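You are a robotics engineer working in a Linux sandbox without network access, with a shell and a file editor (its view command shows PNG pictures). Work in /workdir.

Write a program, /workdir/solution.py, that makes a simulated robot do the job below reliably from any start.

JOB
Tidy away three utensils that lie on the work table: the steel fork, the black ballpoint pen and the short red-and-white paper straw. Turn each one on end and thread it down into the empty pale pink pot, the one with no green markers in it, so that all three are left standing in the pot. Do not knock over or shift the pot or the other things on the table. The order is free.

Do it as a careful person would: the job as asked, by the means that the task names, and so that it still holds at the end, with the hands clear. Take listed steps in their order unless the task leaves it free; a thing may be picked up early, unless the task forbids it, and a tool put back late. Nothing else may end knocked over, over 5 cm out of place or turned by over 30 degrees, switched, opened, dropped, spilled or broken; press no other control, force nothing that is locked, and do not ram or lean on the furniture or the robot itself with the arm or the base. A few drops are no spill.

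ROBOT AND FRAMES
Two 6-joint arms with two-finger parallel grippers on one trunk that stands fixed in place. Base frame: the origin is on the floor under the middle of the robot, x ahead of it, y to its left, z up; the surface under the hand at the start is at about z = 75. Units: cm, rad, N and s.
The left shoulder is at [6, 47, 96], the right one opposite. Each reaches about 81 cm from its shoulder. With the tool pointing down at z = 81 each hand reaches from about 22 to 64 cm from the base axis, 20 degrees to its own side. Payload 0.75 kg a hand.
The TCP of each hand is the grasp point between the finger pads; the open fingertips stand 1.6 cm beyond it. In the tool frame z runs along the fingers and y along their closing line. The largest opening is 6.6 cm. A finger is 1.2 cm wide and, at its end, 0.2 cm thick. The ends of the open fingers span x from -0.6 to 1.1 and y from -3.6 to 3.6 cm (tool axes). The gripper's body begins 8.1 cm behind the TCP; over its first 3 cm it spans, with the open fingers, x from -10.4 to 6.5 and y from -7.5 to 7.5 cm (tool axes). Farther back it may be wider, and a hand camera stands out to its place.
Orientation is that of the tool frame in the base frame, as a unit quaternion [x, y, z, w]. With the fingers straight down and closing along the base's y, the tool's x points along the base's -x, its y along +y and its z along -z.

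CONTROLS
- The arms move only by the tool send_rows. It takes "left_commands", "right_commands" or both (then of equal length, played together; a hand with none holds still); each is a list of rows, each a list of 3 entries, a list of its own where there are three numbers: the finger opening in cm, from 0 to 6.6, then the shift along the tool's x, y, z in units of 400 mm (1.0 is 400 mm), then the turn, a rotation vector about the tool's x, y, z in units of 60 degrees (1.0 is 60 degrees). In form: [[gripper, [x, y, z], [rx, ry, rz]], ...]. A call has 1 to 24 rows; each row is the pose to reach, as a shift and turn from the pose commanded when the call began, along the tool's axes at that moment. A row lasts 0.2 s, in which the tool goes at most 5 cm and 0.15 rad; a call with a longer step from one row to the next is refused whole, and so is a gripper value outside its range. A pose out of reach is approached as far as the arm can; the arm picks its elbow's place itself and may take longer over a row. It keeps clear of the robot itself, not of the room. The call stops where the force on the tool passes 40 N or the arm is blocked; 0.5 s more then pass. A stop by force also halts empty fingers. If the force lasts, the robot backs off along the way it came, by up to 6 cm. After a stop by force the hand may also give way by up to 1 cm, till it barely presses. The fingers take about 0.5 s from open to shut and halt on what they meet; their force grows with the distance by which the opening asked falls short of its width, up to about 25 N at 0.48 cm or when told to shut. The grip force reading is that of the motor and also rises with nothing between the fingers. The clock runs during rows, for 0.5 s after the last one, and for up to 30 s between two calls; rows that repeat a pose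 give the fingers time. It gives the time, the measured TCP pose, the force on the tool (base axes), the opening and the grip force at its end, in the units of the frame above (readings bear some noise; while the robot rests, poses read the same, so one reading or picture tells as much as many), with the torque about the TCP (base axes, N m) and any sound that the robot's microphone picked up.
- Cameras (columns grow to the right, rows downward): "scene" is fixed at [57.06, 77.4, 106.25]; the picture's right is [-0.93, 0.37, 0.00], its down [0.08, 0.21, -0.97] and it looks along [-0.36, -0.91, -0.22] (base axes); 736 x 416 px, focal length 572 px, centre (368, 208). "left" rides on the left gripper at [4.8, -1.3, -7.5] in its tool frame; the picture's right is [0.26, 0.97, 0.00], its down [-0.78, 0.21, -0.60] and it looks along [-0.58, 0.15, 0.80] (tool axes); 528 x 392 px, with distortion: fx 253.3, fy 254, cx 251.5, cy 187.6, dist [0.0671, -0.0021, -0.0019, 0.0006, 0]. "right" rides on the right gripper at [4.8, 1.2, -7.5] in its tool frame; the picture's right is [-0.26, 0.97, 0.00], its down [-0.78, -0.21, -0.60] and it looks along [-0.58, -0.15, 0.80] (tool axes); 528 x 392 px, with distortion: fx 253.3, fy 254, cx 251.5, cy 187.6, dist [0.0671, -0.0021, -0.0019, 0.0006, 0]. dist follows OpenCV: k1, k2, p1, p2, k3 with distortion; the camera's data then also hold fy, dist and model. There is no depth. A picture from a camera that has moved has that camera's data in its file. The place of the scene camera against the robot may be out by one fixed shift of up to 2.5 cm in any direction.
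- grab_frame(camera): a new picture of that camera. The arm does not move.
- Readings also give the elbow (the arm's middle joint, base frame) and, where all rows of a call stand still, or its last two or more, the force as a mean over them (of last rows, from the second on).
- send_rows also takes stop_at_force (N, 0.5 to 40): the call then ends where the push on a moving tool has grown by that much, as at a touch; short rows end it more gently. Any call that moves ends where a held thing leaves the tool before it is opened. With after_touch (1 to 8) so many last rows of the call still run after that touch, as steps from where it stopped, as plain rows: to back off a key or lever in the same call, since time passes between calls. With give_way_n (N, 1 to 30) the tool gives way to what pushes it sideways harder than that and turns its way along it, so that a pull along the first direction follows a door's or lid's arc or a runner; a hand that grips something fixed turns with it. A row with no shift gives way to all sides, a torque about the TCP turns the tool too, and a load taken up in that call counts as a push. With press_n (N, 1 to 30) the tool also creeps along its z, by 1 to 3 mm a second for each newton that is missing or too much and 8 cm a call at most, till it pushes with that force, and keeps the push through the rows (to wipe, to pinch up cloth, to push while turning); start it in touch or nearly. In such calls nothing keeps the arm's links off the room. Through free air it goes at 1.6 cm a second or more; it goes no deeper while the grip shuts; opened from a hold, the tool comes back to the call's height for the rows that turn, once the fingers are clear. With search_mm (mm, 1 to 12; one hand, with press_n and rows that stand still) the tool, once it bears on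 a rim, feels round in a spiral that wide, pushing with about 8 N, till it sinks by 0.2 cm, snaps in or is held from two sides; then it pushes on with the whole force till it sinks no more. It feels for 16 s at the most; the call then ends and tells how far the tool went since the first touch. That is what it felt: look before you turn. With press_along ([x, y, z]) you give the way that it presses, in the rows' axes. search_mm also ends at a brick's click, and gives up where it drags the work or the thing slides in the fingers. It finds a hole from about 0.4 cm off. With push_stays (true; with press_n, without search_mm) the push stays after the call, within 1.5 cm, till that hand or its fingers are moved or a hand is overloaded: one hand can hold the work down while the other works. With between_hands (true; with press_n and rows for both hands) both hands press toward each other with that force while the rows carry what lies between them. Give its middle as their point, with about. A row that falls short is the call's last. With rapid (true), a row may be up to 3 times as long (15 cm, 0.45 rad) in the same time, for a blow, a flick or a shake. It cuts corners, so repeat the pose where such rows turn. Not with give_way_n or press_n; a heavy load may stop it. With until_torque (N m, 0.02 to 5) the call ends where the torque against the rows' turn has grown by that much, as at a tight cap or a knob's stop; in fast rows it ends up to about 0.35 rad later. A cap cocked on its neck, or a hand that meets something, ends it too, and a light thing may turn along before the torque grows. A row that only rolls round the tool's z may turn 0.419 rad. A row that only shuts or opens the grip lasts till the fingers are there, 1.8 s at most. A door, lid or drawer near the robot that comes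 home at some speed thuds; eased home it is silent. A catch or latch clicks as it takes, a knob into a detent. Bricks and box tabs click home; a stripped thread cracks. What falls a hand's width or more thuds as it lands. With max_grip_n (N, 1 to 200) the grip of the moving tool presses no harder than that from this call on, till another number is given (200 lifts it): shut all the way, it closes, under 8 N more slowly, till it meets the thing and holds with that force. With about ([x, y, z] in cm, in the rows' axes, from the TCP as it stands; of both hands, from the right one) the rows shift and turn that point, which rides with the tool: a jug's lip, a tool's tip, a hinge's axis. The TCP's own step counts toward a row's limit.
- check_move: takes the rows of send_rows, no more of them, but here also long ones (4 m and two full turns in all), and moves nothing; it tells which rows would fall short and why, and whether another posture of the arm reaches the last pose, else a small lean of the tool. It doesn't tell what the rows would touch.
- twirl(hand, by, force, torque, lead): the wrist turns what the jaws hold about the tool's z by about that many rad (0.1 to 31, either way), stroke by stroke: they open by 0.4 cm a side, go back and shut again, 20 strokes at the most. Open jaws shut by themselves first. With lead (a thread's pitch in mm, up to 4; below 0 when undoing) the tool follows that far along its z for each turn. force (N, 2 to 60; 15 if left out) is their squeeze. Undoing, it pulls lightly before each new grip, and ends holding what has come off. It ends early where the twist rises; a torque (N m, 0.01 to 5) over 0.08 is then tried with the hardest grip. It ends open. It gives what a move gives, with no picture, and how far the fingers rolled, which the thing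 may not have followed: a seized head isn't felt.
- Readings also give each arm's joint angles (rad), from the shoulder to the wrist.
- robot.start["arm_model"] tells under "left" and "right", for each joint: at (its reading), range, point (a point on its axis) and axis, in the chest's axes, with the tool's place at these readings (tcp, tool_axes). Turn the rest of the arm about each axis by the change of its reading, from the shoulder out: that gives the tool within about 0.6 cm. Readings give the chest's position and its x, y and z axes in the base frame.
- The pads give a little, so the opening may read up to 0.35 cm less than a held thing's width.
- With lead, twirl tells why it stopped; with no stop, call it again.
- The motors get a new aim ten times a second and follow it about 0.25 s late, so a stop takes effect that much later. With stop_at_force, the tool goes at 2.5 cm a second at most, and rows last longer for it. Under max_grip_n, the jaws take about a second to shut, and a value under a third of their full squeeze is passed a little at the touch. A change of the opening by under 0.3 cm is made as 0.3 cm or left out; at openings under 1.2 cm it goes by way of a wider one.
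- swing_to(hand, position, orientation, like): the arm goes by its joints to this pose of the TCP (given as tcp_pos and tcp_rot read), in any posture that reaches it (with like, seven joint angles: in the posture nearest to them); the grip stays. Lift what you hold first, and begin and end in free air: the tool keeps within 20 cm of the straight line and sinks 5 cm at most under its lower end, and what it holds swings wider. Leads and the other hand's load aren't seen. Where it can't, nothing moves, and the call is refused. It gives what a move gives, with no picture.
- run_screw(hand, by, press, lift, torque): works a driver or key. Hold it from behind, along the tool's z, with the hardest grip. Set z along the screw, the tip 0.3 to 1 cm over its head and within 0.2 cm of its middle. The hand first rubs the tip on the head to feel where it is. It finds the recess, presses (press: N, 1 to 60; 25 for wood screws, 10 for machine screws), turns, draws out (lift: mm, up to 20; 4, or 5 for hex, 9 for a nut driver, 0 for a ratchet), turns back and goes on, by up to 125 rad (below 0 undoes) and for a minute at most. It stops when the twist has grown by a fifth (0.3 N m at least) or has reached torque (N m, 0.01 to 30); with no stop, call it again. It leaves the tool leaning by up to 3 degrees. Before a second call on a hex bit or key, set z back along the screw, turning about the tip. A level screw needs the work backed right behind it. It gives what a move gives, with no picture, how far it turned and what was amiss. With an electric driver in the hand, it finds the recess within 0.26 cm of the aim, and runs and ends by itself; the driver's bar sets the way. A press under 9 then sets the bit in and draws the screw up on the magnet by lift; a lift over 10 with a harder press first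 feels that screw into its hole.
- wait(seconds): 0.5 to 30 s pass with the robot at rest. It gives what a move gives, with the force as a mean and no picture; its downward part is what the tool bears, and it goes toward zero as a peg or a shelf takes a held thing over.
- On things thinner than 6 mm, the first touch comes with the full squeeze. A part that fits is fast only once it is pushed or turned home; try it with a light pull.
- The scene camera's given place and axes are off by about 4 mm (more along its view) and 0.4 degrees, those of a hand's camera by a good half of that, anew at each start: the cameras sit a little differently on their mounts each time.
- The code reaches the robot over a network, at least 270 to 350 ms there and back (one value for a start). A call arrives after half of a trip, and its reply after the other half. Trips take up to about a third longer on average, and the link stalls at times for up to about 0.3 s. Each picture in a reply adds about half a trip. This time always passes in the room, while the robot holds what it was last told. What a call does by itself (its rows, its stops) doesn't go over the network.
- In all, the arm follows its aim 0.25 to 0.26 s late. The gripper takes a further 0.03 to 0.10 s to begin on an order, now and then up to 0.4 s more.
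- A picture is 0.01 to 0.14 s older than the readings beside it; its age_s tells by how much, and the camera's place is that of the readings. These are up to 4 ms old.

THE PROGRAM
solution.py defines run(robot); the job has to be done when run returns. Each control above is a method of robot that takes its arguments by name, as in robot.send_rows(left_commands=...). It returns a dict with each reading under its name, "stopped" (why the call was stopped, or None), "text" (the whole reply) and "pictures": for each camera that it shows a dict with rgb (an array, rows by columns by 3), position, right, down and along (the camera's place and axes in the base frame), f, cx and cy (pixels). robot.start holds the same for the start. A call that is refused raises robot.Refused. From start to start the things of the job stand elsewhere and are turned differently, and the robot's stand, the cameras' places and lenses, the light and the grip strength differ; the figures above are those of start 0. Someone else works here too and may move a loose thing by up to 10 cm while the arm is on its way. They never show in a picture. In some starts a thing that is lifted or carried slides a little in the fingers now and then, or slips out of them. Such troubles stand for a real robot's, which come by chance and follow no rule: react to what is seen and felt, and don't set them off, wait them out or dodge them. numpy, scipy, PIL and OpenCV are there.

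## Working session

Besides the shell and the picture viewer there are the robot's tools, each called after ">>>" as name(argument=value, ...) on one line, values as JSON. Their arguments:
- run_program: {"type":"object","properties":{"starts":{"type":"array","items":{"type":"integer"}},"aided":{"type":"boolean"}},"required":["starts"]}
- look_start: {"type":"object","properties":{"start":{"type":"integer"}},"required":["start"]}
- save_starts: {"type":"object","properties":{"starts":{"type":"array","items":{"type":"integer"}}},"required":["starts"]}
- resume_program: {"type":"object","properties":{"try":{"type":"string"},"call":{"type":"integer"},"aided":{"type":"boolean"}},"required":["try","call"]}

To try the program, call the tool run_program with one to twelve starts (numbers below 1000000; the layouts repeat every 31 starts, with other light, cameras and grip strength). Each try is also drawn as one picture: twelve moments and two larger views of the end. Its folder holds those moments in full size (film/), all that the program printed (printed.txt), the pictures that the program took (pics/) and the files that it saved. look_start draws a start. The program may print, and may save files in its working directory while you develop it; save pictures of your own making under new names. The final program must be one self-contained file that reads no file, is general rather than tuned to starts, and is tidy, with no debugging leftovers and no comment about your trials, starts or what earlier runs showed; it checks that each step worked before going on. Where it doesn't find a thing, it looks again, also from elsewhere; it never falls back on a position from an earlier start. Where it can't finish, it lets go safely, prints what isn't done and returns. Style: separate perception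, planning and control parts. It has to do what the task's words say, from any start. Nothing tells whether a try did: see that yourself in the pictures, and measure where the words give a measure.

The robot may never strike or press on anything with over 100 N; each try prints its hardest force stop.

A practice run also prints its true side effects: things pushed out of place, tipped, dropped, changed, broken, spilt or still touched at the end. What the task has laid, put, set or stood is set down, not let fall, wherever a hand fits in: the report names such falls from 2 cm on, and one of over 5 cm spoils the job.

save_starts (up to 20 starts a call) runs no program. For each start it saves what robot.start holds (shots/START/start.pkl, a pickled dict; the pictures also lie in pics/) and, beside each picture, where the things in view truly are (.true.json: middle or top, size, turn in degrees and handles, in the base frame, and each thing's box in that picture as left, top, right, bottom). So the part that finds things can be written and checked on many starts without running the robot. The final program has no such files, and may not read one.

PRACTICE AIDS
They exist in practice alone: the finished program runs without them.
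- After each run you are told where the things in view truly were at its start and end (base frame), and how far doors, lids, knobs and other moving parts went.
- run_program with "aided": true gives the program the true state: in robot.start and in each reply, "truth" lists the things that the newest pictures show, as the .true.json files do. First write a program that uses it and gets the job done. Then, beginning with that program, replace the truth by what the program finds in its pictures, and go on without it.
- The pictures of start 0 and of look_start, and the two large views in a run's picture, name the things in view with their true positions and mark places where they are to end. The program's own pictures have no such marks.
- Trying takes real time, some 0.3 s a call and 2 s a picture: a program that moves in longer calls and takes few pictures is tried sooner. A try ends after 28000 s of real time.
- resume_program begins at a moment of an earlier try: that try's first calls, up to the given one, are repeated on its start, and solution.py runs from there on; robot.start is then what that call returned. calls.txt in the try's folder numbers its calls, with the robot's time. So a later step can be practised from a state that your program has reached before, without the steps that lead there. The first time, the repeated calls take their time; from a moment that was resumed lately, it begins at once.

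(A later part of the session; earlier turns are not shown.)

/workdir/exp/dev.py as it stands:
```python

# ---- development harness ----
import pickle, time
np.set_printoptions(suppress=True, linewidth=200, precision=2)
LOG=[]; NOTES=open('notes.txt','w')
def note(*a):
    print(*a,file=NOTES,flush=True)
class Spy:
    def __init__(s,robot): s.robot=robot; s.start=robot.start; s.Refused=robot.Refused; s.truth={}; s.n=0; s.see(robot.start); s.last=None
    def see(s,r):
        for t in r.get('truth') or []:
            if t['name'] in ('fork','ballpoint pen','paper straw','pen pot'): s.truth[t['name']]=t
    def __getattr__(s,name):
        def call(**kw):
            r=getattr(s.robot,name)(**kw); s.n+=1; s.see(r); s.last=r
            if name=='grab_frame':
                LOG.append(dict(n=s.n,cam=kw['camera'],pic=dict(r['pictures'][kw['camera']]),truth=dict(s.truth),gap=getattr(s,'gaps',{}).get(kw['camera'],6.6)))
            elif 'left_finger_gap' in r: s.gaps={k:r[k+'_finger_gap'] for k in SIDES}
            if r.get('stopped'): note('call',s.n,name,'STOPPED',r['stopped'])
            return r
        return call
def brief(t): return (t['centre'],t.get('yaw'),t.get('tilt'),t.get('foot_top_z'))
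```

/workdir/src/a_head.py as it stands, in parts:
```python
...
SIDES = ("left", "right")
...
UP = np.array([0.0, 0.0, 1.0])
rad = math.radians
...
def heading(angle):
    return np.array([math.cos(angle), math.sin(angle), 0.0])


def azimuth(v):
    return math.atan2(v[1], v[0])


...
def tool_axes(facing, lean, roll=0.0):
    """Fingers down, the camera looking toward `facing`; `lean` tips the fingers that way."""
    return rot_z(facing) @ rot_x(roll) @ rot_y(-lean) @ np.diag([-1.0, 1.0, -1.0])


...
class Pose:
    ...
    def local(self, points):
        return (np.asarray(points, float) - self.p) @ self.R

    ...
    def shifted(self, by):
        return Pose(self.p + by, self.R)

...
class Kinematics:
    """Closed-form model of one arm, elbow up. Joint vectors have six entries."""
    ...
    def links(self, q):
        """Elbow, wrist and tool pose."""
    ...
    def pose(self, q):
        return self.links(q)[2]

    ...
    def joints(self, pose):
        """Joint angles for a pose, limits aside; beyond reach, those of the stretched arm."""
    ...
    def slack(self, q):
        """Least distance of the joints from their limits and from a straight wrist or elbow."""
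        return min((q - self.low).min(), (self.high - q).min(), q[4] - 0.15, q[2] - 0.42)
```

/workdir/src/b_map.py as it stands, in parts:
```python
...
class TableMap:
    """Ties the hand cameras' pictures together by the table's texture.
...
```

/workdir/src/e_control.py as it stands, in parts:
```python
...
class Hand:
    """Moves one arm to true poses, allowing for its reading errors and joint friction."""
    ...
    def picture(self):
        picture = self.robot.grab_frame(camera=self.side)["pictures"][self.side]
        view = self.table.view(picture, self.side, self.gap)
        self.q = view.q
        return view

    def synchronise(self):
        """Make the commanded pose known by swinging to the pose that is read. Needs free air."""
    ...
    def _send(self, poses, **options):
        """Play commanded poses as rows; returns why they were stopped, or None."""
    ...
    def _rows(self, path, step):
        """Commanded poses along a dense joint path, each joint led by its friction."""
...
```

```bash
cd /workdir; cat > exp/e5.py <<'E'
def run(robot):
    arms={s:Kinematics(robot.start,s) for s in SIDES}
    table=TableMap(robot.start,arms)
    hands={s:Hand(robot,s,table) for s in SIDES}
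    Hand.FRICTION=np.zeros(6); Hand.DROOP=np.zeros(6)
    rng=np.random.default_rng(1); D=[]
    P=lambda h,x,y,z,f,l:Pose(np.array([x,y*(1 if h.side=='left' else -1),z],float),tool_axes(rad(f)*(1 if h.side=='left' else -1),rad(l)))
    for h in hands.values(): h.synchronise()
    def go(h,pose,tag,rest=1):
        q0=h.arm.joints(h.aim); q1=h.arm.joints(pose); m0=h.q.copy()
        path=list(np.linspace(q0,q1,max(2,int(abs(q1-q0).max()/0.004))))
        poses=h._rows(path,3.5 if tag=='big' else 1.0); h._send(poses+poses[-1:]*rest); r=h.q.copy(); rp=h.read_pose; h.picture()
        D.append(dict(side=h.side,tag=tag,c0=q0,c=q1,m0=m0,m=h.q.copy(),r=r,F=h.force,cp=pose.p,mp=h.arm.pose(h.q).p,rp=rp.p))
    for h in sorted(hands.values(),key=lambda h:-abs(h.pose.p[1])): go(h,P(h,28,50,106,0,0),'big')
    for h in hands.values():
        for base in [(30,35,90,-90,30),(56,14,87,-30,35),(35,5,100,110,-35),(44,22,88,30,30)]:
            B=P(h,*base); go(h,B.shifted(8*UP-4*heading(azimuth(B.p-h.arm.shoulder))),'big'); go(h,B,'big')
            for dz in (-2,-0.3,-0.3,0.3,0.3,0.3,0.3,0.3,0.3,0.3,0.3,2,-0.5,-0.5,-0.5,-0.5,-0.5):
                go(h,h.aim.shifted(dz*UP),'z')
            go(h,h.aim,'rest',rest=8)
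            go(h,B.shifted(10*UP-4*heading(azimuth(B.p-h.arm.shoulder))),'big')
        for k in range(14):
            while True:
                B=P(h,rng.uniform(28,56),rng.uniform(5,45),rng.uniform(96,106),rng.uniform(-130,90),rng.uniform(-35,35))
                if h.arm.slack(h.arm.joints(B))>0.1: break
            go(h,B,'big')
        go(h,P(h,28,50,106,0,0),'big')
    pickle.dump(D,open('fr.pkl','wb'))
E
cat src/a_head.py src/b_map.py src/e_control.py exp/dev.py exp/e5.py > solution.py
```

```text
(no output)
```

>>> run_program(starts=[13])

```text
start 13: the program ran to its end; ended at 486 s after 406 calls; force stops 0; side effects: none; picture: runs/007_start13/film.png
truly, at the start (base frame, cm): fork middle [45.1, -3.5, 75.8], turned 0.0 degrees; pot top [27.7, 6.7, 75.7], turned 100.0 degrees; ballpoint pen middle [39.0, 36.0, 75.4], turned -69.0 degrees; paper straw middle [56.3, 15.0, 75.6], turned -176.0 degrees; pen pot middle [27.7, 6.7, 79.4], turned 100.0 degrees; used glove middle [54.1, 29.8, 76.4]; ink pad middle [51.0, 57.5, 75.8], turned -90.0 degrees; scent menu middle [57.0, 29.7, 75.1], turned -88.0 degrees; record card middle [54.8, 1.4, 75.1], turned -88.0 degrees; metal sheet middle [58.3, 22.4, 75.0], turned -89.0 degrees; rubber stamp middle [44.5, 68.5, 78.9], turned -90.0 degrees; scent menu middle [59.0, 17.0, 75.1], turned -91.0 degrees; instruction card middle [58.5, 16.3, 75.2], turned -90.0 degrees; jigger middle [67.3, -0.3, 79.3], turned -90.0 degrees; mixing glass middle [74.1, 29.6, 83.2], turned -90.0 degrees; spray button middle [67.5, -24.4, 85.4], slid to -0.0 (shut 0.0, open 0.4)
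truly, at the end (base frame, cm): fork middle [45.1, -3.5, 75.8], turned 0.0 degrees; pot top [27.7, 6.7, 75.7], turned 100.0 degrees; ballpoint pen middle [39.0, 36.0, 75.4], turned -69.0 degrees; paper straw middle [56.3, 15.0, 75.6], turned -176.0 degrees; rubber stamp middle [44.5, 68.5, 78.9], turned -90.0 degrees; ink pad middle [51.0, 57.5, 75.8], turned -90.0 degrees; dial middle [47.0, 77.5, 79.8], turned to 0.0 degrees (shut 0.0, open 355.0); metal sheet middle [57.9, -58.8, 75.1], turned -93.0 degrees; used glove middle [54.1, 29.8, 76.4]; kitchen timer middle [47.0, 77.5, 76.7], turned -90.0 degrees; candle jar middle [63.9, -50.1, 79.8], turned -20.0 degrees
truly, parts that move: spray button slides from 0 (shut) to 4 (open) mm: -0 at the start, -0 to -0 on the way, -0 at the end; dial turns from 0 (shut) to 355 (open) degrees: 0 at the start, 0 to 0 on the way, 0 at the end
```

```bash
cd /workdir; python3 - <<'E'
import pickle,numpy as np
np.set_printoptions(suppress=True,linewidth=200,precision=2)
D=pickle.load(open('runs/007_start13/fr.pkl','rb'))
for d in [d for d in D if d['side']=='left'][1:43]:
    print(d['tag'],'cz %.2f'%d['cp'][2],'miss',d['mp']-d['cp'],'dc',np.round((d['c']-d['c0'])*1000).astype(int)[[1,2,4]],'lag',np.round((d['c']-d['m'])*1000).astype(int),'r-m',np.round((d['r']-d['m'])*1000).astype(int)[[1,2,4]],'Fz',d['F'][2])
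for side in('left','right'):
    B=[d for d in D if d['side']==side and d['tag']=='big']
    dq=np.array([d['c']-d['c0'] for d in B]); lag=np.array([d['c']-d['m'] for d in B])*1000
    for j in range(6):
        p=lag[dq[:,j]>0.03,j]; m=lag[dq[:,j]<-0.03,j]; print(side,j,'pos %.1f+-%.1f neg %.1f+-%.1f'%(p.mean(),p.std(),m.mean(),m.std()))
E
```

```text
big cz 98.00 miss [-0.13  0.13 -0.27] dc [   1  362 -320] lag [ -2 -11   2  12  -7 -13] r-m [ 7 -4 -2] Fz 4.2
big cz 90.00 miss [-0.13  0.11  0.13] dc [ 292   56 -322] lag [ 4  7 -1  4 -8  5] r-m [ 7 -4 -1] Fz 6.3
z cz 88.00 miss [-0.09  0.08  0.15] dc [ 57  29 -66] lag [ 2  8 -1  6 -6  0] r-m [ 7 -5 -1] Fz 8.0
z cz 87.70 miss [-0.04  0.05  0.23] dc [  9   4 -10] lag [ 1  8  2  7 -8 -4] r-m [ 8 -6  0] Fz 8.2
z cz 87.40 miss [-0.13  0.03  0.18] dc [  9   4 -10] lag [ 1  9 -1  6 -7  0] r-m [ 6 -6  1] Fz 7.5
z cz 87.70 miss [-0.18  0.05 -0.15] dc [-9 -4 10] lag [ 1 -1 -5  0  2  8] r-m [ 7 -4  0] Fz -0.5
z cz 88.00 miss [-0.41  0.08 -0.46] dc [-9 -4 10] lag [  1 -10  -9   1   1   9] r-m [ 8 -4 -1] Fz -4.9
z cz 88.30 miss [-0.61  0.07 -0.75] dc [-9 -4 10] lag [  0 -19 -13   0   2   9] r-m [ 8 -4  0] Fz -9.4
z cz 88.60 miss [-0.73  0.08 -0.85] dc [-9 -4 10] lag [  1 -21 -16   0   1   9] r-m [ 8 -4  0] Fz -12.5
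z cz 88.90 miss [-0.66  0.1  -0.92] dc [-9 -4 10] lag [  1 -23 -16  -2   5   9] r-m [ 7 -4 -2] Fz -12.9
z cz 89.20 miss [-0.75  0.09 -0.92] dc [-8 -4 10] lag [  1 -21 -18  -2   3  12] r-m [ 6 -3 -2] Fz -11.4
z cz 89.50 miss [-0.78  0.09 -0.92] dc [-8 -4 10] lag [  1 -20 -19  -1   3  11] r-m [ 8 -6  0] Fz -12.1
z cz 89.80 miss [-0.77  0.11 -0.95] dc [-8 -5 10] lag [  1 -21 -19   0   3  12] r-m [ 8 -4  0] Fz -12.3
z cz 91.80 miss [-0.63  0.07 -0.92] dc [-51 -33  67] lag [  0 -19 -18  -1   4   7] r-m [ 7 -5  0] Fz -11.4
z cz 91.30 miss [-0.49  0.08 -0.41] dc [ 12   9 -17] lag [ 0 -8 -8  6 -7  0] r-m [ 7 -4 -2] Fz 0.1
z cz 90.80 miss [-0.15  0.02  0.07] dc [ 12   8 -17] lag [-2  6 -2  5 -3 -4] r-m [ 8 -4  0] Fz 7.4
z cz 90.30 miss [-0.11 -0.    0.15] dc [ 13   8 -17] lag [ -4  10  -2   7  -1 -12] r-m [ 8 -5 -2] Fz 8.0
z cz 89.80 miss [-0.16 -0.02  0.2 ] dc [ 13   8 -17] lag [ -5  13  -2   9  -3 -15] r-m [ 7 -5 -1] Fz 7.8
z cz 89.30 miss [-0.2  -0.01  0.12] dc [ 14   8 -17] lag [-5 11 -4  8 -2 -9] r-m [ 8 -5 -1] Fz 6.9
rest cz 89.30 miss [-0.26  0.01  0.04] dc [0 0 0] lag [-5  9 -6  8 -1 -9] r-m [ 7 -5  1] Fz 6.1
big cz 100.00 miss [-0.38 -0.1  -0.83] dc [-335 -119  411] lag [ -2 -15 -19  -4   4   7] r-m [ 6 -3 -2] Fz -10.3
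big cz 95.00 miss [-0.39  0.21 -0.82] dc [ 845 -761 -724] lag [ -2  -5 -12   7  -7  -9] r-m [ 2 -1 -1] Fz -1.1
big cz 87.00 miss [-0.7   0.3  -0.86] dc [ 235 -107 -127] lag [ -3   0 -20   5  -8  -6] r-m [ 3 -1  0] Fz 3.2
z cz 85.00 miss [-0.33  0.12 -0.23] dc [ 33  15 -48] lag [-3  2 -7  8 -9 -9] r-m [ 3 -4  0] Fz 6.2
z cz 84.70 miss [-0.34  0.13 -0.28] dc [ 5  2 -7] lag [ -3   1  -6   7 -10  -7] r-m [ 4 -4  1] Fz 6.2
z cz 84.40 miss [-0.29  0.08 -0.29] dc [ 5  2 -7] lag [ -3  -1  -4   8 -10  -8] r-m [ 1 -3 -1] Fz 6.1
z cz 84.70 miss [-0.3   0.1  -0.65] dc [-5 -2  7] lag [ -3  -7  -6  10  -3 -10] r-m [ 3 -1 -1] Fz 1.9
z cz 85.00 miss [-0.4   0.2  -1.04] dc [-5 -2  7] lag [ -2 -11 -10  10   0 -10] r-m [ 3 -4  0] Fz 0.1
z cz 85.30 miss [-0.48  0.26 -1.42] dc [-5 -2  7] lag [ -3 -17 -10  11  -2 -12] r-m [ 3 -2 -2] Fz -0.4
z cz 85.60 miss [-0.56  0.34 -1.79] dc [-5 -2  7] lag [ -2 -22 -13  13   1 -15] r-m [ 3 -3  1] Fz -3.1
z cz 85.90 miss [-0.67  0.38 -2.15] dc [-5 -2  7] lag [ -3 -27 -14  11  -1 -13] r-m [ 3 -4  1] Fz -5.1
z cz 86.20 miss [-0.73  0.43 -2.48] dc [-5 -2  7] lag [ -3 -33 -14  11  -3 -15] r-m [ 3 -2 -1] Fz -6.2
z cz 86.50 miss [-0.79  0.47 -2.76] dc [-5 -2  7] lag [ -3 -37 -15  11  -4 -14] r-m [ 3 -1 -1] Fz -6.6
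z cz 86.80 miss [-0.88  0.49 -3.05] dc [-5 -2  7] lag [ -3 -40 -18  10  -1 -13] r-m [ 3 -4  0] Fz -8.4
z cz 88.80 miss [-0.79  0.45 -3.37] dc [-31 -19  49] lag [ -3 -47 -14   8  -4 -10] r-m [ 3  0 -2] Fz -10.4
z cz 88.30 miss [-0.7   0.39 -2.71] dc [  7   5 -13] lag [ -3 -38 -10   6 -10  -9] r-m [ 3 -3 -1] Fz -4.2
z cz 87.80 miss [-0.52  0.25 -2.03] dc [  8   5 -12] lag [ -3 -30  -4   6 -10  -7] r-m [ 3 -3  0] Fz -0.6
z cz 87.30 miss [-0.38  0.17 -1.43] dc [  8   5 -12] lag [ -2 -21  -1   5 -10  -6] r-m [ 2 -2  0] Fz 1.7
z cz 86.80 miss [-0.31  0.12 -0.92] dc [  8   4 -12] lag [ -2 -13  -2   6  -9  -7] r-m [ 2 -3 -1] Fz 3.5
z cz 86.30 miss [-0.23  0.07 -0.42] dc [  8   4 -12] lag [ -2  -5  -1   6 -10  -7] r-m [ 2 -3 -1] Fz 5.4
rest cz 86.30 miss [-0.25  0.09 -0.5 ] dc [0 0 0] lag [ -2  -6  -1   6 -11  -7] r-m [ 3 -1 -2] Fz 5.1
big cz 97.00 miss [ 0.09 -0.02 -2.37] dc [-268   65  202] lag [ -1 -46   7   8  -5  -9] r-m [ 3 -3 -2] Fz -3.6
left 0 pos 2.3+-3.2 neg -1.9+-3.5
left 1 pos 1.8+-4.6 neg -27.6+-8.5
left 2 pos -3.7+-6.4 neg -19.9+-5.5
left 3 pos 4.8+-2.9 neg -2.9+-4.3
left 4 pos 3.1+-3.9 neg -4.4+-3.4
left 5 pos 4.3+-4.3 neg -3.3+-4.8
right 0 pos 5.7+-1.9 neg -0.7+-1.7
right 1 pos 0.8+-5.6 neg -30.1+-8.7
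right 2 pos 1.6+-4.3 neg -20.0+-10.4
right 3 pos 3.7+-2.3 neg -2.8+-3.2
right 4 pos 4.4+-5.4 neg -5.9+-3.6
right 5 pos 5.5+-3.9 neg 0.7+-3.3
```

```bash
cd /workdir; cat src/a_head.py src/b_map.py src/e_control.py > /tmp/m.py; python3 - <<'E'
import pickle,numpy as np,sys
sys.path.insert(0,'/tmp')
from m import *
np.set_printoptions(suppress=True,linewidth=200,precision=2)
for s in (12,13,14,15,16,17):
    st=pickle.load(open(f'shots/{s}/start.pkl','rb'))
    arms={k:Kinematics(st,k) for k in SIDES}; T=TableMap(st,arms)
    for k in SIDES:
        m=st['arm_model'][k]; print(s,k,T.mounts[k].p,(np.array(m['at'])-st[k+'_joint angles'])*1000, arms[k].pose(np.array(m['at'])[Kinematics.JOINTS]).p-st[k+'_tcp_pos'])
st=pickle.load(open(f'shots/13/start.pkl','rb')); arms={k:Kinematics(st,k) for k in SIDES}
D=pickle.load(open('runs/007_start13/fr.pkl','rb'))
for side in SIDES:
    B=[d for d in D if d['side']==side]; A=arms[side]
    e=np.array([A.pose(d['m']).local(A.pose(d['r']).p) for d in B]); print(side,'read-cam in tool',e.mean(0),e.std(0))
    e=np.array([A.pose(d['r']).p-d['rp'] for d in B]); print(side,'fk(r)-rp',e.mean(0),e.std(0))
E
```

```text
12 left [ 4.83 -1.14 -7.43] [-0.33 -0.27  0.   -0.81  0.78  0.29 -0.07] [ 0.01 -0.01  0.03]
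12 right [ 4.66  1.13 -7.5 ] [ 0.78  1.09  0.    1.04 -0.78  0.95 -0.66] [-0.01  0.    0.03]
13 left [ 4.88 -1.22 -7.45] [ 0.36 -0.53  0.   -1.05 -0.95 -0.01  0.22] [ 0.    0.01 -0.03]
13 right [ 4.7   1.18 -7.58] [-0.55  0.48  0.   -0.9   0.17 -0.98  0.23] [ 0.02  0.02 -0.02]
14 left [ 4.83 -1.37 -7.48] [ 0.16  0.    0.    1.13 -0.87 -0.02  0.2 ] [0.02 0.   0.02]
14 right [ 4.74  1.32 -7.57] [ 0.96  0.17  0.    0.71  0.   -0.14  0.57] [0.02 0.   0.  ]
15 left [ 4.8  -1.35 -7.48] [ 0.09 -0.06  0.   -0.49  0.78  0.49 -0.18] [-0.    0.01 -0.02]
15 right [ 4.73  1.31 -7.61] [-0.9   0.72  0.   -0.22 -1.13  0.01 -0.82] [-0.02  0.04 -0.02]
16 left [ 4.88 -1.2  -7.45] [-0.81  0.12  0.   -0.4  -0.7  -0.31  0.92] [-0.04  0.    0.01]
16 right [ 4.66  1.2  -7.61] [ 0.67 -0.07  0.   -1.05 -0.78 -0.62  0.14] [-0.03 -0.   -0.01]
17 left [ 4.64 -1.2  -7.48] [ 0.73  0.44  0.    0.42  0.   -0.09 -0.23] [-0.02  0.01 -0.01]
17 right [ 4.82  1.18 -7.63] [-0.46 -0.57  0.    0.03 -0.95 -0.1   0.22] [-0.03  0.01 -0.01]
left read-cam in tool [0.07 0.02 0.05] [0.1  0.1  0.04]
left fk(r)-rp [0.02 0.01 0.  ] [0.02 0.03 0.03]
right read-cam in tool [-0.02 -0.05  0.01] [0.08 0.06 0.04]
right fk(r)-rp [ 0.01  0.02 -0.01] [0.03 0.03 0.03]
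```

```bash
cd /workdir; python3 - <<'E'
import pickle,numpy as np,sys
sys.path.insert(0,'/tmp')
from m import *
np.set_printoptions(suppress=True,linewidth=200,precision=2)
st=pickle.load(open(f'shots/13/start.pkl','rb')); arms={k:Kinematics(st,k) for k in SIDES}
D=pickle.load(open('runs/007_start13/fr.pkl','rb'))
def lev(A,q):
    el,wr,P=A.links(q); f=heading(A.sense*q[0]); return (el-A.shoulder)@f,(wr-el)@f,(P.p-wr)@f
for side in SIDES:
    A=arms[side]; B=[d for d in D if d['side']==side]
    prev=None
    for d in B:
        d['dm']=d['r']-(prev if prev is not None else d['r']); prev=d['r']; d['lev']=lev(A,d['r'])
    for j in (1,2):
        for sg in (1,-1):
            S=[d for d in B if d['dm'][j]*sg>0.015]
            X=np.array([[1,d['lev'][0],d['lev'][1],d['lev'][2]] for d in S]); y=np.array([(d['c']-d['r'])[j]*1000 for d in S])
            if j==2: X=X[:,[0,2,3]]
            c=np.linalg.lstsq(X,y,rcond=None)[0]; print(side,j,sg,len(S),c,'res %.1f'%(X@c-y).std(),'raw %.1f %.1f'%(y.mean(),y.std()))
    for j in (0,3,4,5):
        print(side,j,[ '%.1f+-%.1f'%(np.mean(y),np.std(y)) for y in ([(d['c']-d['r'])[j]*1000 for d in B if d['dm'][j]*sg>0.015] for sg in (1,-1))])
A=arms['right']
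for d in [d for d in D if d['side']=='right' and d['tag']=='big']:
    print(np.array(d['lev']).round(0),'dm',np.round(d['dm']*1000).astype(int)[[1,2]],'lag',np.round((d['c']-d['r'])*1000).astype(int)[[1,2]],d['mp']-d['cp'])
E
```

```text
left 1 1 18 [ 6.04 -0.19 -0.15  0.  ] res 2.7 raw -0.9 3.2
left 1 -1 16 [-22.72  -0.86  -0.11  -0.43] res 2.9 raw -33.3 9.2
left 2 1 15 [16.85 -0.57  0.11] res 3.8 raw 1.0 4.1
left 2 -1 16 [-25.07   0.32   0.05] res 4.1 raw -16.1 4.2
left 0 ['2.3+-2.0', '-1.6+-0.7']
left 3 ['4.6+-2.3', '-2.7+-3.7']
left 4 ['3.0+-3.8', '-4.5+-2.8']
left 5 ['3.4+-3.8', '-3.1+-4.1']
right 1 1 17 [ 1.05 -0.34  0.22 -0.51] res 3.0 raw -0.2 4.6
right 1 -1 16 [-12.58  -0.92  -0.38  -0.22] res 2.4 raw -31.1 8.4
right 2 1 16 [-12.45   0.48  -0.14] res 3.5 raw 0.5 3.7
right 2 -1 16 [33.84 -1.84  0.13] res 5.0 raw -17.6 6.4
right 0 ['3.4+-1.8', '-2.5+-1.9']
right 3 ['3.8+-2.6', '-2.4+-3.4']
right 4 ['4.4+-3.7', '-3.7+-2.9']
right 5 ['3.7+-3.9', '-1.7+-2.6']
[-7. 30. -1.] dm [0 0] lag [-21   4] [ 0.11 -0.03 -0.33]
[-7. 28. -0.] dm [ -9 363] lag [-11   3] [-0.03 -0.29 -0.25]
[ 1. 23.  1.] dm [273  63] lag [ 8 -4] [-0.12 -0.13  0.07]
[-8. 29. -0.] dm [-314 -112] lag [-20  -7] [-0.24 -0.05 -0.63]
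[17. 28. 11.] dm [ 832 -757] lag [ -7 -11] [-0.24 -0.36 -0.88]
[22. 26. 11.] dm [ 234 -107] lag [ -6 -11] [-0.35 -0.36 -0.87]
[17. 28. 11.] dm [-233   63] lag [-41  -1] [ 0.08 -0.11 -2.33]
[ 7. 30. 10.] dm [-350  101] lag [-32  -6] [ 0.56  0.13 -1.62]
[11. 29. 11.] dm [143  44] lag [-3 -2] [ 0.3  -0.18 -0.18]
[ 7. 30. 10.] dm [-161 -117] lag [-30 -20] [ 0.07  0.21 -2.03]
[10. 28.  2.] dm [112 245] lag [ 4 -4] [-0.04  0.1  -0.05]
[17. 25.  2.] dm [241 -44] lag [ -2 -14] [-0.46 -0.23 -0.52]
[11. 28.  2.] dm [-243    7] lag [-32  -2] [ 0.23 -0.08 -1.34]
[17. 30.  5.] dm [ 217 -569] lag [ -1 -19] [-0.29 -0.24 -0.75]
[ 2. 28. -4.] dm [-517  853] lag [-23  -4] [-0.04  0.03 -0.72]
[25. 30. -1.] dm [  900 -1405] lag [  5 -33] [-0.07 -0.38 -0.69]
[16. 30.  4.] dm [-387  615] lag [-44   6] [ 0.26 -0.11 -2.1 ]
[13. 30.  4.] dm [-122  118] lag [-42   6] [ 0.17  0.43 -1.83]
[ 7. 28.  2.] dm [-217  484] lag [-29   1] [ 0.11  0.   -1.05]
[19. 30. -1.] dm [ 445 -698] lag [  4 -22] [-0.   -0.44 -0.52]
[ 9. 29. -1.] dm [-375  494] lag [-28   7] [ 0.13 -0.02 -0.84]
[10. 30. -1.] dm [  47 -178] lag [  2 -18] [-0.41 -0.02 -0.43]
[24. 30. -5.] dm [ 559 -688] lag [ -3 -18] [-0.02 -0.38 -0.65]
[ 6. 30.  0.] dm [-721  869] lag [-29   1] [ 0.18  0.23 -1.05]
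[17. 30. -0.] dm [ 412 -604] lag [  0 -23] [-0.21  0.09 -0.63]
[ 5. 29. -1.] dm [-435  843] lag [-27   1] [ 0.05 -0.32 -0.89]
[19. 30.  5.] dm [ 501 -719] lag [  5 -28] [-0.52 -0.45 -0.81]
[-7. 30. -0.] dm [-902  819] lag [-16   0] [ 0.16 -0.01 -0.32]
```

```bash
cd /workdir; ls -la . src exp runs; cat src/a_head.py
```

```text
.:
total 76
drwxr-xr-x 10 agent agent  4096 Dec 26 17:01 .
drwxr-xr-x 22 root  root   4096 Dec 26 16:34 ..
drwxr-xr-x  2 agent agent  4096 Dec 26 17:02 exp
drwxr-xr-x  2 agent agent  4096 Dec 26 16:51 lib
drwxr-xr-x  2 agent agent  4096 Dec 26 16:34 pics
drwxr-xr-x  8 agent agent  4096 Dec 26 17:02 runs
-rw-r--r--  1 agent agent   752 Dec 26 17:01 sheet.py
drwxr-xr-x 33 agent agent  4096 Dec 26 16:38 shots
-rw-r--r--  1 agent agent 28587 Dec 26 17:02 solution.py
drwxr-xr-x  2 agent agent  4096 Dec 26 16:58 src
drwxr-xr-x  3 agent agent  4096 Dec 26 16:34 start0
-rw-r--r--  1 agent agent   804 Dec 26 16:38 tool_list.py
drwxr-xr-x  2 agent agent  4096 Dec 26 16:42 v

exp:
total 36
drwxr-xr-x  2 agent agent 4096 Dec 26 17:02 .
drwxr-xr-x 10 agent agent 4096 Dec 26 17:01 ..
-rw-r--r--  1 agent agent 1115 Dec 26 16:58 dev.py
-rw-r--r--  1 agent agent 1505 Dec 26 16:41 e1.py
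-rw-r--r--  1 agent agent 1257 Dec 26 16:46 e2.py
-rw-r--r--  1 agent agent  880 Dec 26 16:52 e3.py
-rw-r--r--  1 agent agent 4938 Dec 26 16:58 e4.py
-rw-r--r--  1 agent agent 1793 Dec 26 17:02 e5.py

runs:
total 32
drwxr-xr-x  8 agent agent 4096 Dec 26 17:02 .
drwxr-xr-x 10 agent agent 4096 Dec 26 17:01 ..
drwxr-xr-x  4 agent agent 4096 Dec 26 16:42 003_start2
drwxr-xr-x  4 agent agent 4096 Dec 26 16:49 004_start19
drwxr-xr-x  4 agent agent 4096 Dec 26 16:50 004_start21
drwxr-xr-x  4 agent agent 4096 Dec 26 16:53 005_start8
drwxr-xr-x  4 agent agent 4096 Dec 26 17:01 006_start12
drwxr-xr-x  4 agent agent 4096 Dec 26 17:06 007_start13

src:
total 40
drwxr-xr-x  2 agent agent  4096 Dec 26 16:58 .
drwxr-xr-x 10 agent agent  4096 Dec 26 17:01 ..
-rw-r--r--  1 agent agent  5797 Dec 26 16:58 a_head.py
-rw-r--r--  1 agent agent 14188 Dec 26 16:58 b_map.py
-rw-r--r--  1 agent agent  5694 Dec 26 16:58 e_control.py
"""Stand the paper straw, the ballpoint pen and the fork in the empty pot.

Parts: geometry, perception (table map, finders), planning (clearance, grasps,
insertions, routes), control (hands) and the job that ties them together.
Lengths are in cm, angles in rad and places in the base frame unless said otherwise.
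"""
import itertools
import math
from dataclasses import dataclass, field

import cv2
import numpy as np
from scipy.optimize import least_squares
from scipy.spatial.transform import Rotation

SIDES = ("left", "right")
TABLE_Z = 75.0
UP = np.array([0.0, 0.0, 1.0])
rad = math.radians

POT_RADIUS = 3.75
POT_BORE = 3.25
POT_RIM_Z = TABLE_Z + 8.8
POT_FLOOR_Z = TABLE_Z + 0.7

PLINTH_FRONT_X = 18.2
PLINTH_TOP_Z = 83.3

OPEN = 6.6
FINGERTIP = np.array([0.85, 0.0, 1.6])    # tool frame: the tip's corner on the camera's side


# ============================================================================
# Geometry
# ============================================================================

def unit(v):
    v = np.asarray(v, float)
    return v / np.linalg.norm(v)


def heading(angle):
    return np.array([math.cos(angle), math.sin(angle), 0.0])


def azimuth(v):
    return math.atan2(v[1], v[0])


def wrap(angle):
    return (angle + math.pi) % (2 * math.pi) - math.pi


def rot(vector):
    return cv2.Rodrigues(np.array(vector, float))[0]


def rotvec(matrix):
    return Rotation.from_matrix(matrix).as_rotvec()


def rot_x(a):
    c, s = math.cos(a), math.sin(a)
    return np.array([[1, 0, 0], [0, c, -s], [0, s, c]])


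def rot_y(a):
    c, s = math.cos(a), math.sin(a)
    return np.array([[c, 0, s], [0, 1, 0], [-s, 0, c]])


def rot_z(a):
    c, s = math.cos(a), math.sin(a)
    return np.array([[c, -s, 0], [s, c, 0], [0, 0, 1]])


def tool_axes(facing, lean, roll=0.0):
    """Fingers down, the camera looking toward `facing`; `lean` tips the fingers that way."""
    return rot_z(facing) @ rot_x(roll) @ rot_y(-lean) @ np.diag([-1.0, 1.0, -1.0])


@dataclass
class Pose:
    p: np.ndarray
    R: np.ndarray

    def apply(self, points):
        return np.asarray(points, float) @ self.R.T + self.p

    def local(self, points):
        return (np.asarray(points, float) - self.p) @ self.R

    def then(self, other):
        return Pose(self.apply(other.p), self.R @ other.R)

    def inverse(self):
        return Pose(-self.p @ self.R, self.R.T)

    def shifted(self, by):
        return Pose(self.p + by, self.R)

    def toward(self, other, share):
        turn = rotvec(self.R.T @ other.R)
        return Pose(self.p + share * (other.p - self.p), self.R @ rot(share * turn))

    def apart(self, other):
        """Distance and angle to another pose."""
        cosine = (np.sum(self.R * other.R) - 1) / 2
        return np.linalg.norm(other.p - self.p), math.acos(min(1.0, max(-1.0, cosine)))


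class Kinematics:
    """Closed-form model of one arm, elbow up. Joint vectors have six entries."""

    LINK_TO_TOOL = np.array([[0.0, 0, 1], [0, 1, 0], [-1, 0, 0]])
    JOINTS = [0, 1, 3, 4, 5, 6]

    def __init__(self, start, side):
        model = start["arm_model"][side]
        points = np.array(model["point"])
        at = np.array(model["at"])[self.JOINTS]
        self.low, self.high = np.array(model["range"])[self.JOINTS].T
        self.sense = model["axis"][0][2]
        self.shoulder = points[1] + start["chest position"]
        upper, fore = points[3] - points[1], points[5] - points[3]
        self.upper, self.fore = np.linalg.norm(upper), np.linalg.norm(fore)
        self.hand = np.linalg.norm(model["tcp"] - points[5])
        out = heading(self.sense * at[0])
        self.upper_zero = math.atan2(upper @ out, upper[2]) - at[1]
        self.fore_zero = math.atan2(-fore[2], fore @ out) - at[1] - at[2]

    def links(self, q):
        """Elbow, wrist and tool pose."""
        waist = rot_z(self.sense * q[0])
        rise, dip = q[1] + self.upper_zero, q[1] + q[2] + self.fore_zero
        elbow = self.shoulder + waist @ [math.sin(rise), 0, math.cos(rise)] * self.upper
        wrist = elbow + waist @ [math.cos(dip), 0, -math.sin(dip)] * self.fore
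        axes = (waist @ rot_y(dip) @ rot_x(self.sense * q[3]) @ rot_y(q[4])
                @ rot_x(self.sense * q[5]) @ self.LINK_TO_TOOL)
        return elbow, wrist, Pose(wrist + self.hand * axes[:, 2], axes)

    def pose(self, q):
        return self.links(q)[2]

    def stretch(self, pose):
        """How far the wrist is short of the arm's full reach."""
        wrist = pose.p - self.hand * pose.R[:, 2] - self.shoulder
        return self.upper + self.fore - np.linalg.norm(wrist)

    def joints(self, pose):
        """Joint angles for a pose, limits aside; beyond reach, those of the stretched arm."""
        wrist = pose.p - self.hand * pose.R[:, 2] - self.shoulder
        waist, out = azimuth(wrist), math.hypot(wrist[0], wrist[1])
        span = np.linalg.norm(wrist)
        cosine = (self.upper ** 2 + span ** 2 - self.fore ** 2) / (2 * self.upper * span)
        rise = math.atan2(out, wrist[2]) - math.acos(min(1.0, cosine))
        dip = math.atan2(self.upper * math.cos(rise) - wrist[2], out - self.upper * math.sin(rise))
        rest = (rot_z(waist) @ rot_y(dip)).T @ pose.R @ self.LINK_TO_TOOL.T
        shoulder = rise - self.upper_zero
        return np.array([self.sense * waist, shoulder, dip - self.fore_zero - shoulder,
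                         self.sense * math.atan2(rest[1, 0], -rest[2, 0]),
                         math.acos(min(1.0, max(-1.0, rest[0, 0]))),
                         self.sense * math.atan2(rest[0, 1], rest[0, 2])])

    def slack(self, q):
        """Least distance of the joints from their limits and from a straight wrist or elbow."""
        return min((q - self.low).min(), (self.high - q).min(), q[4] - 0.15, q[2] - 0.42)
```

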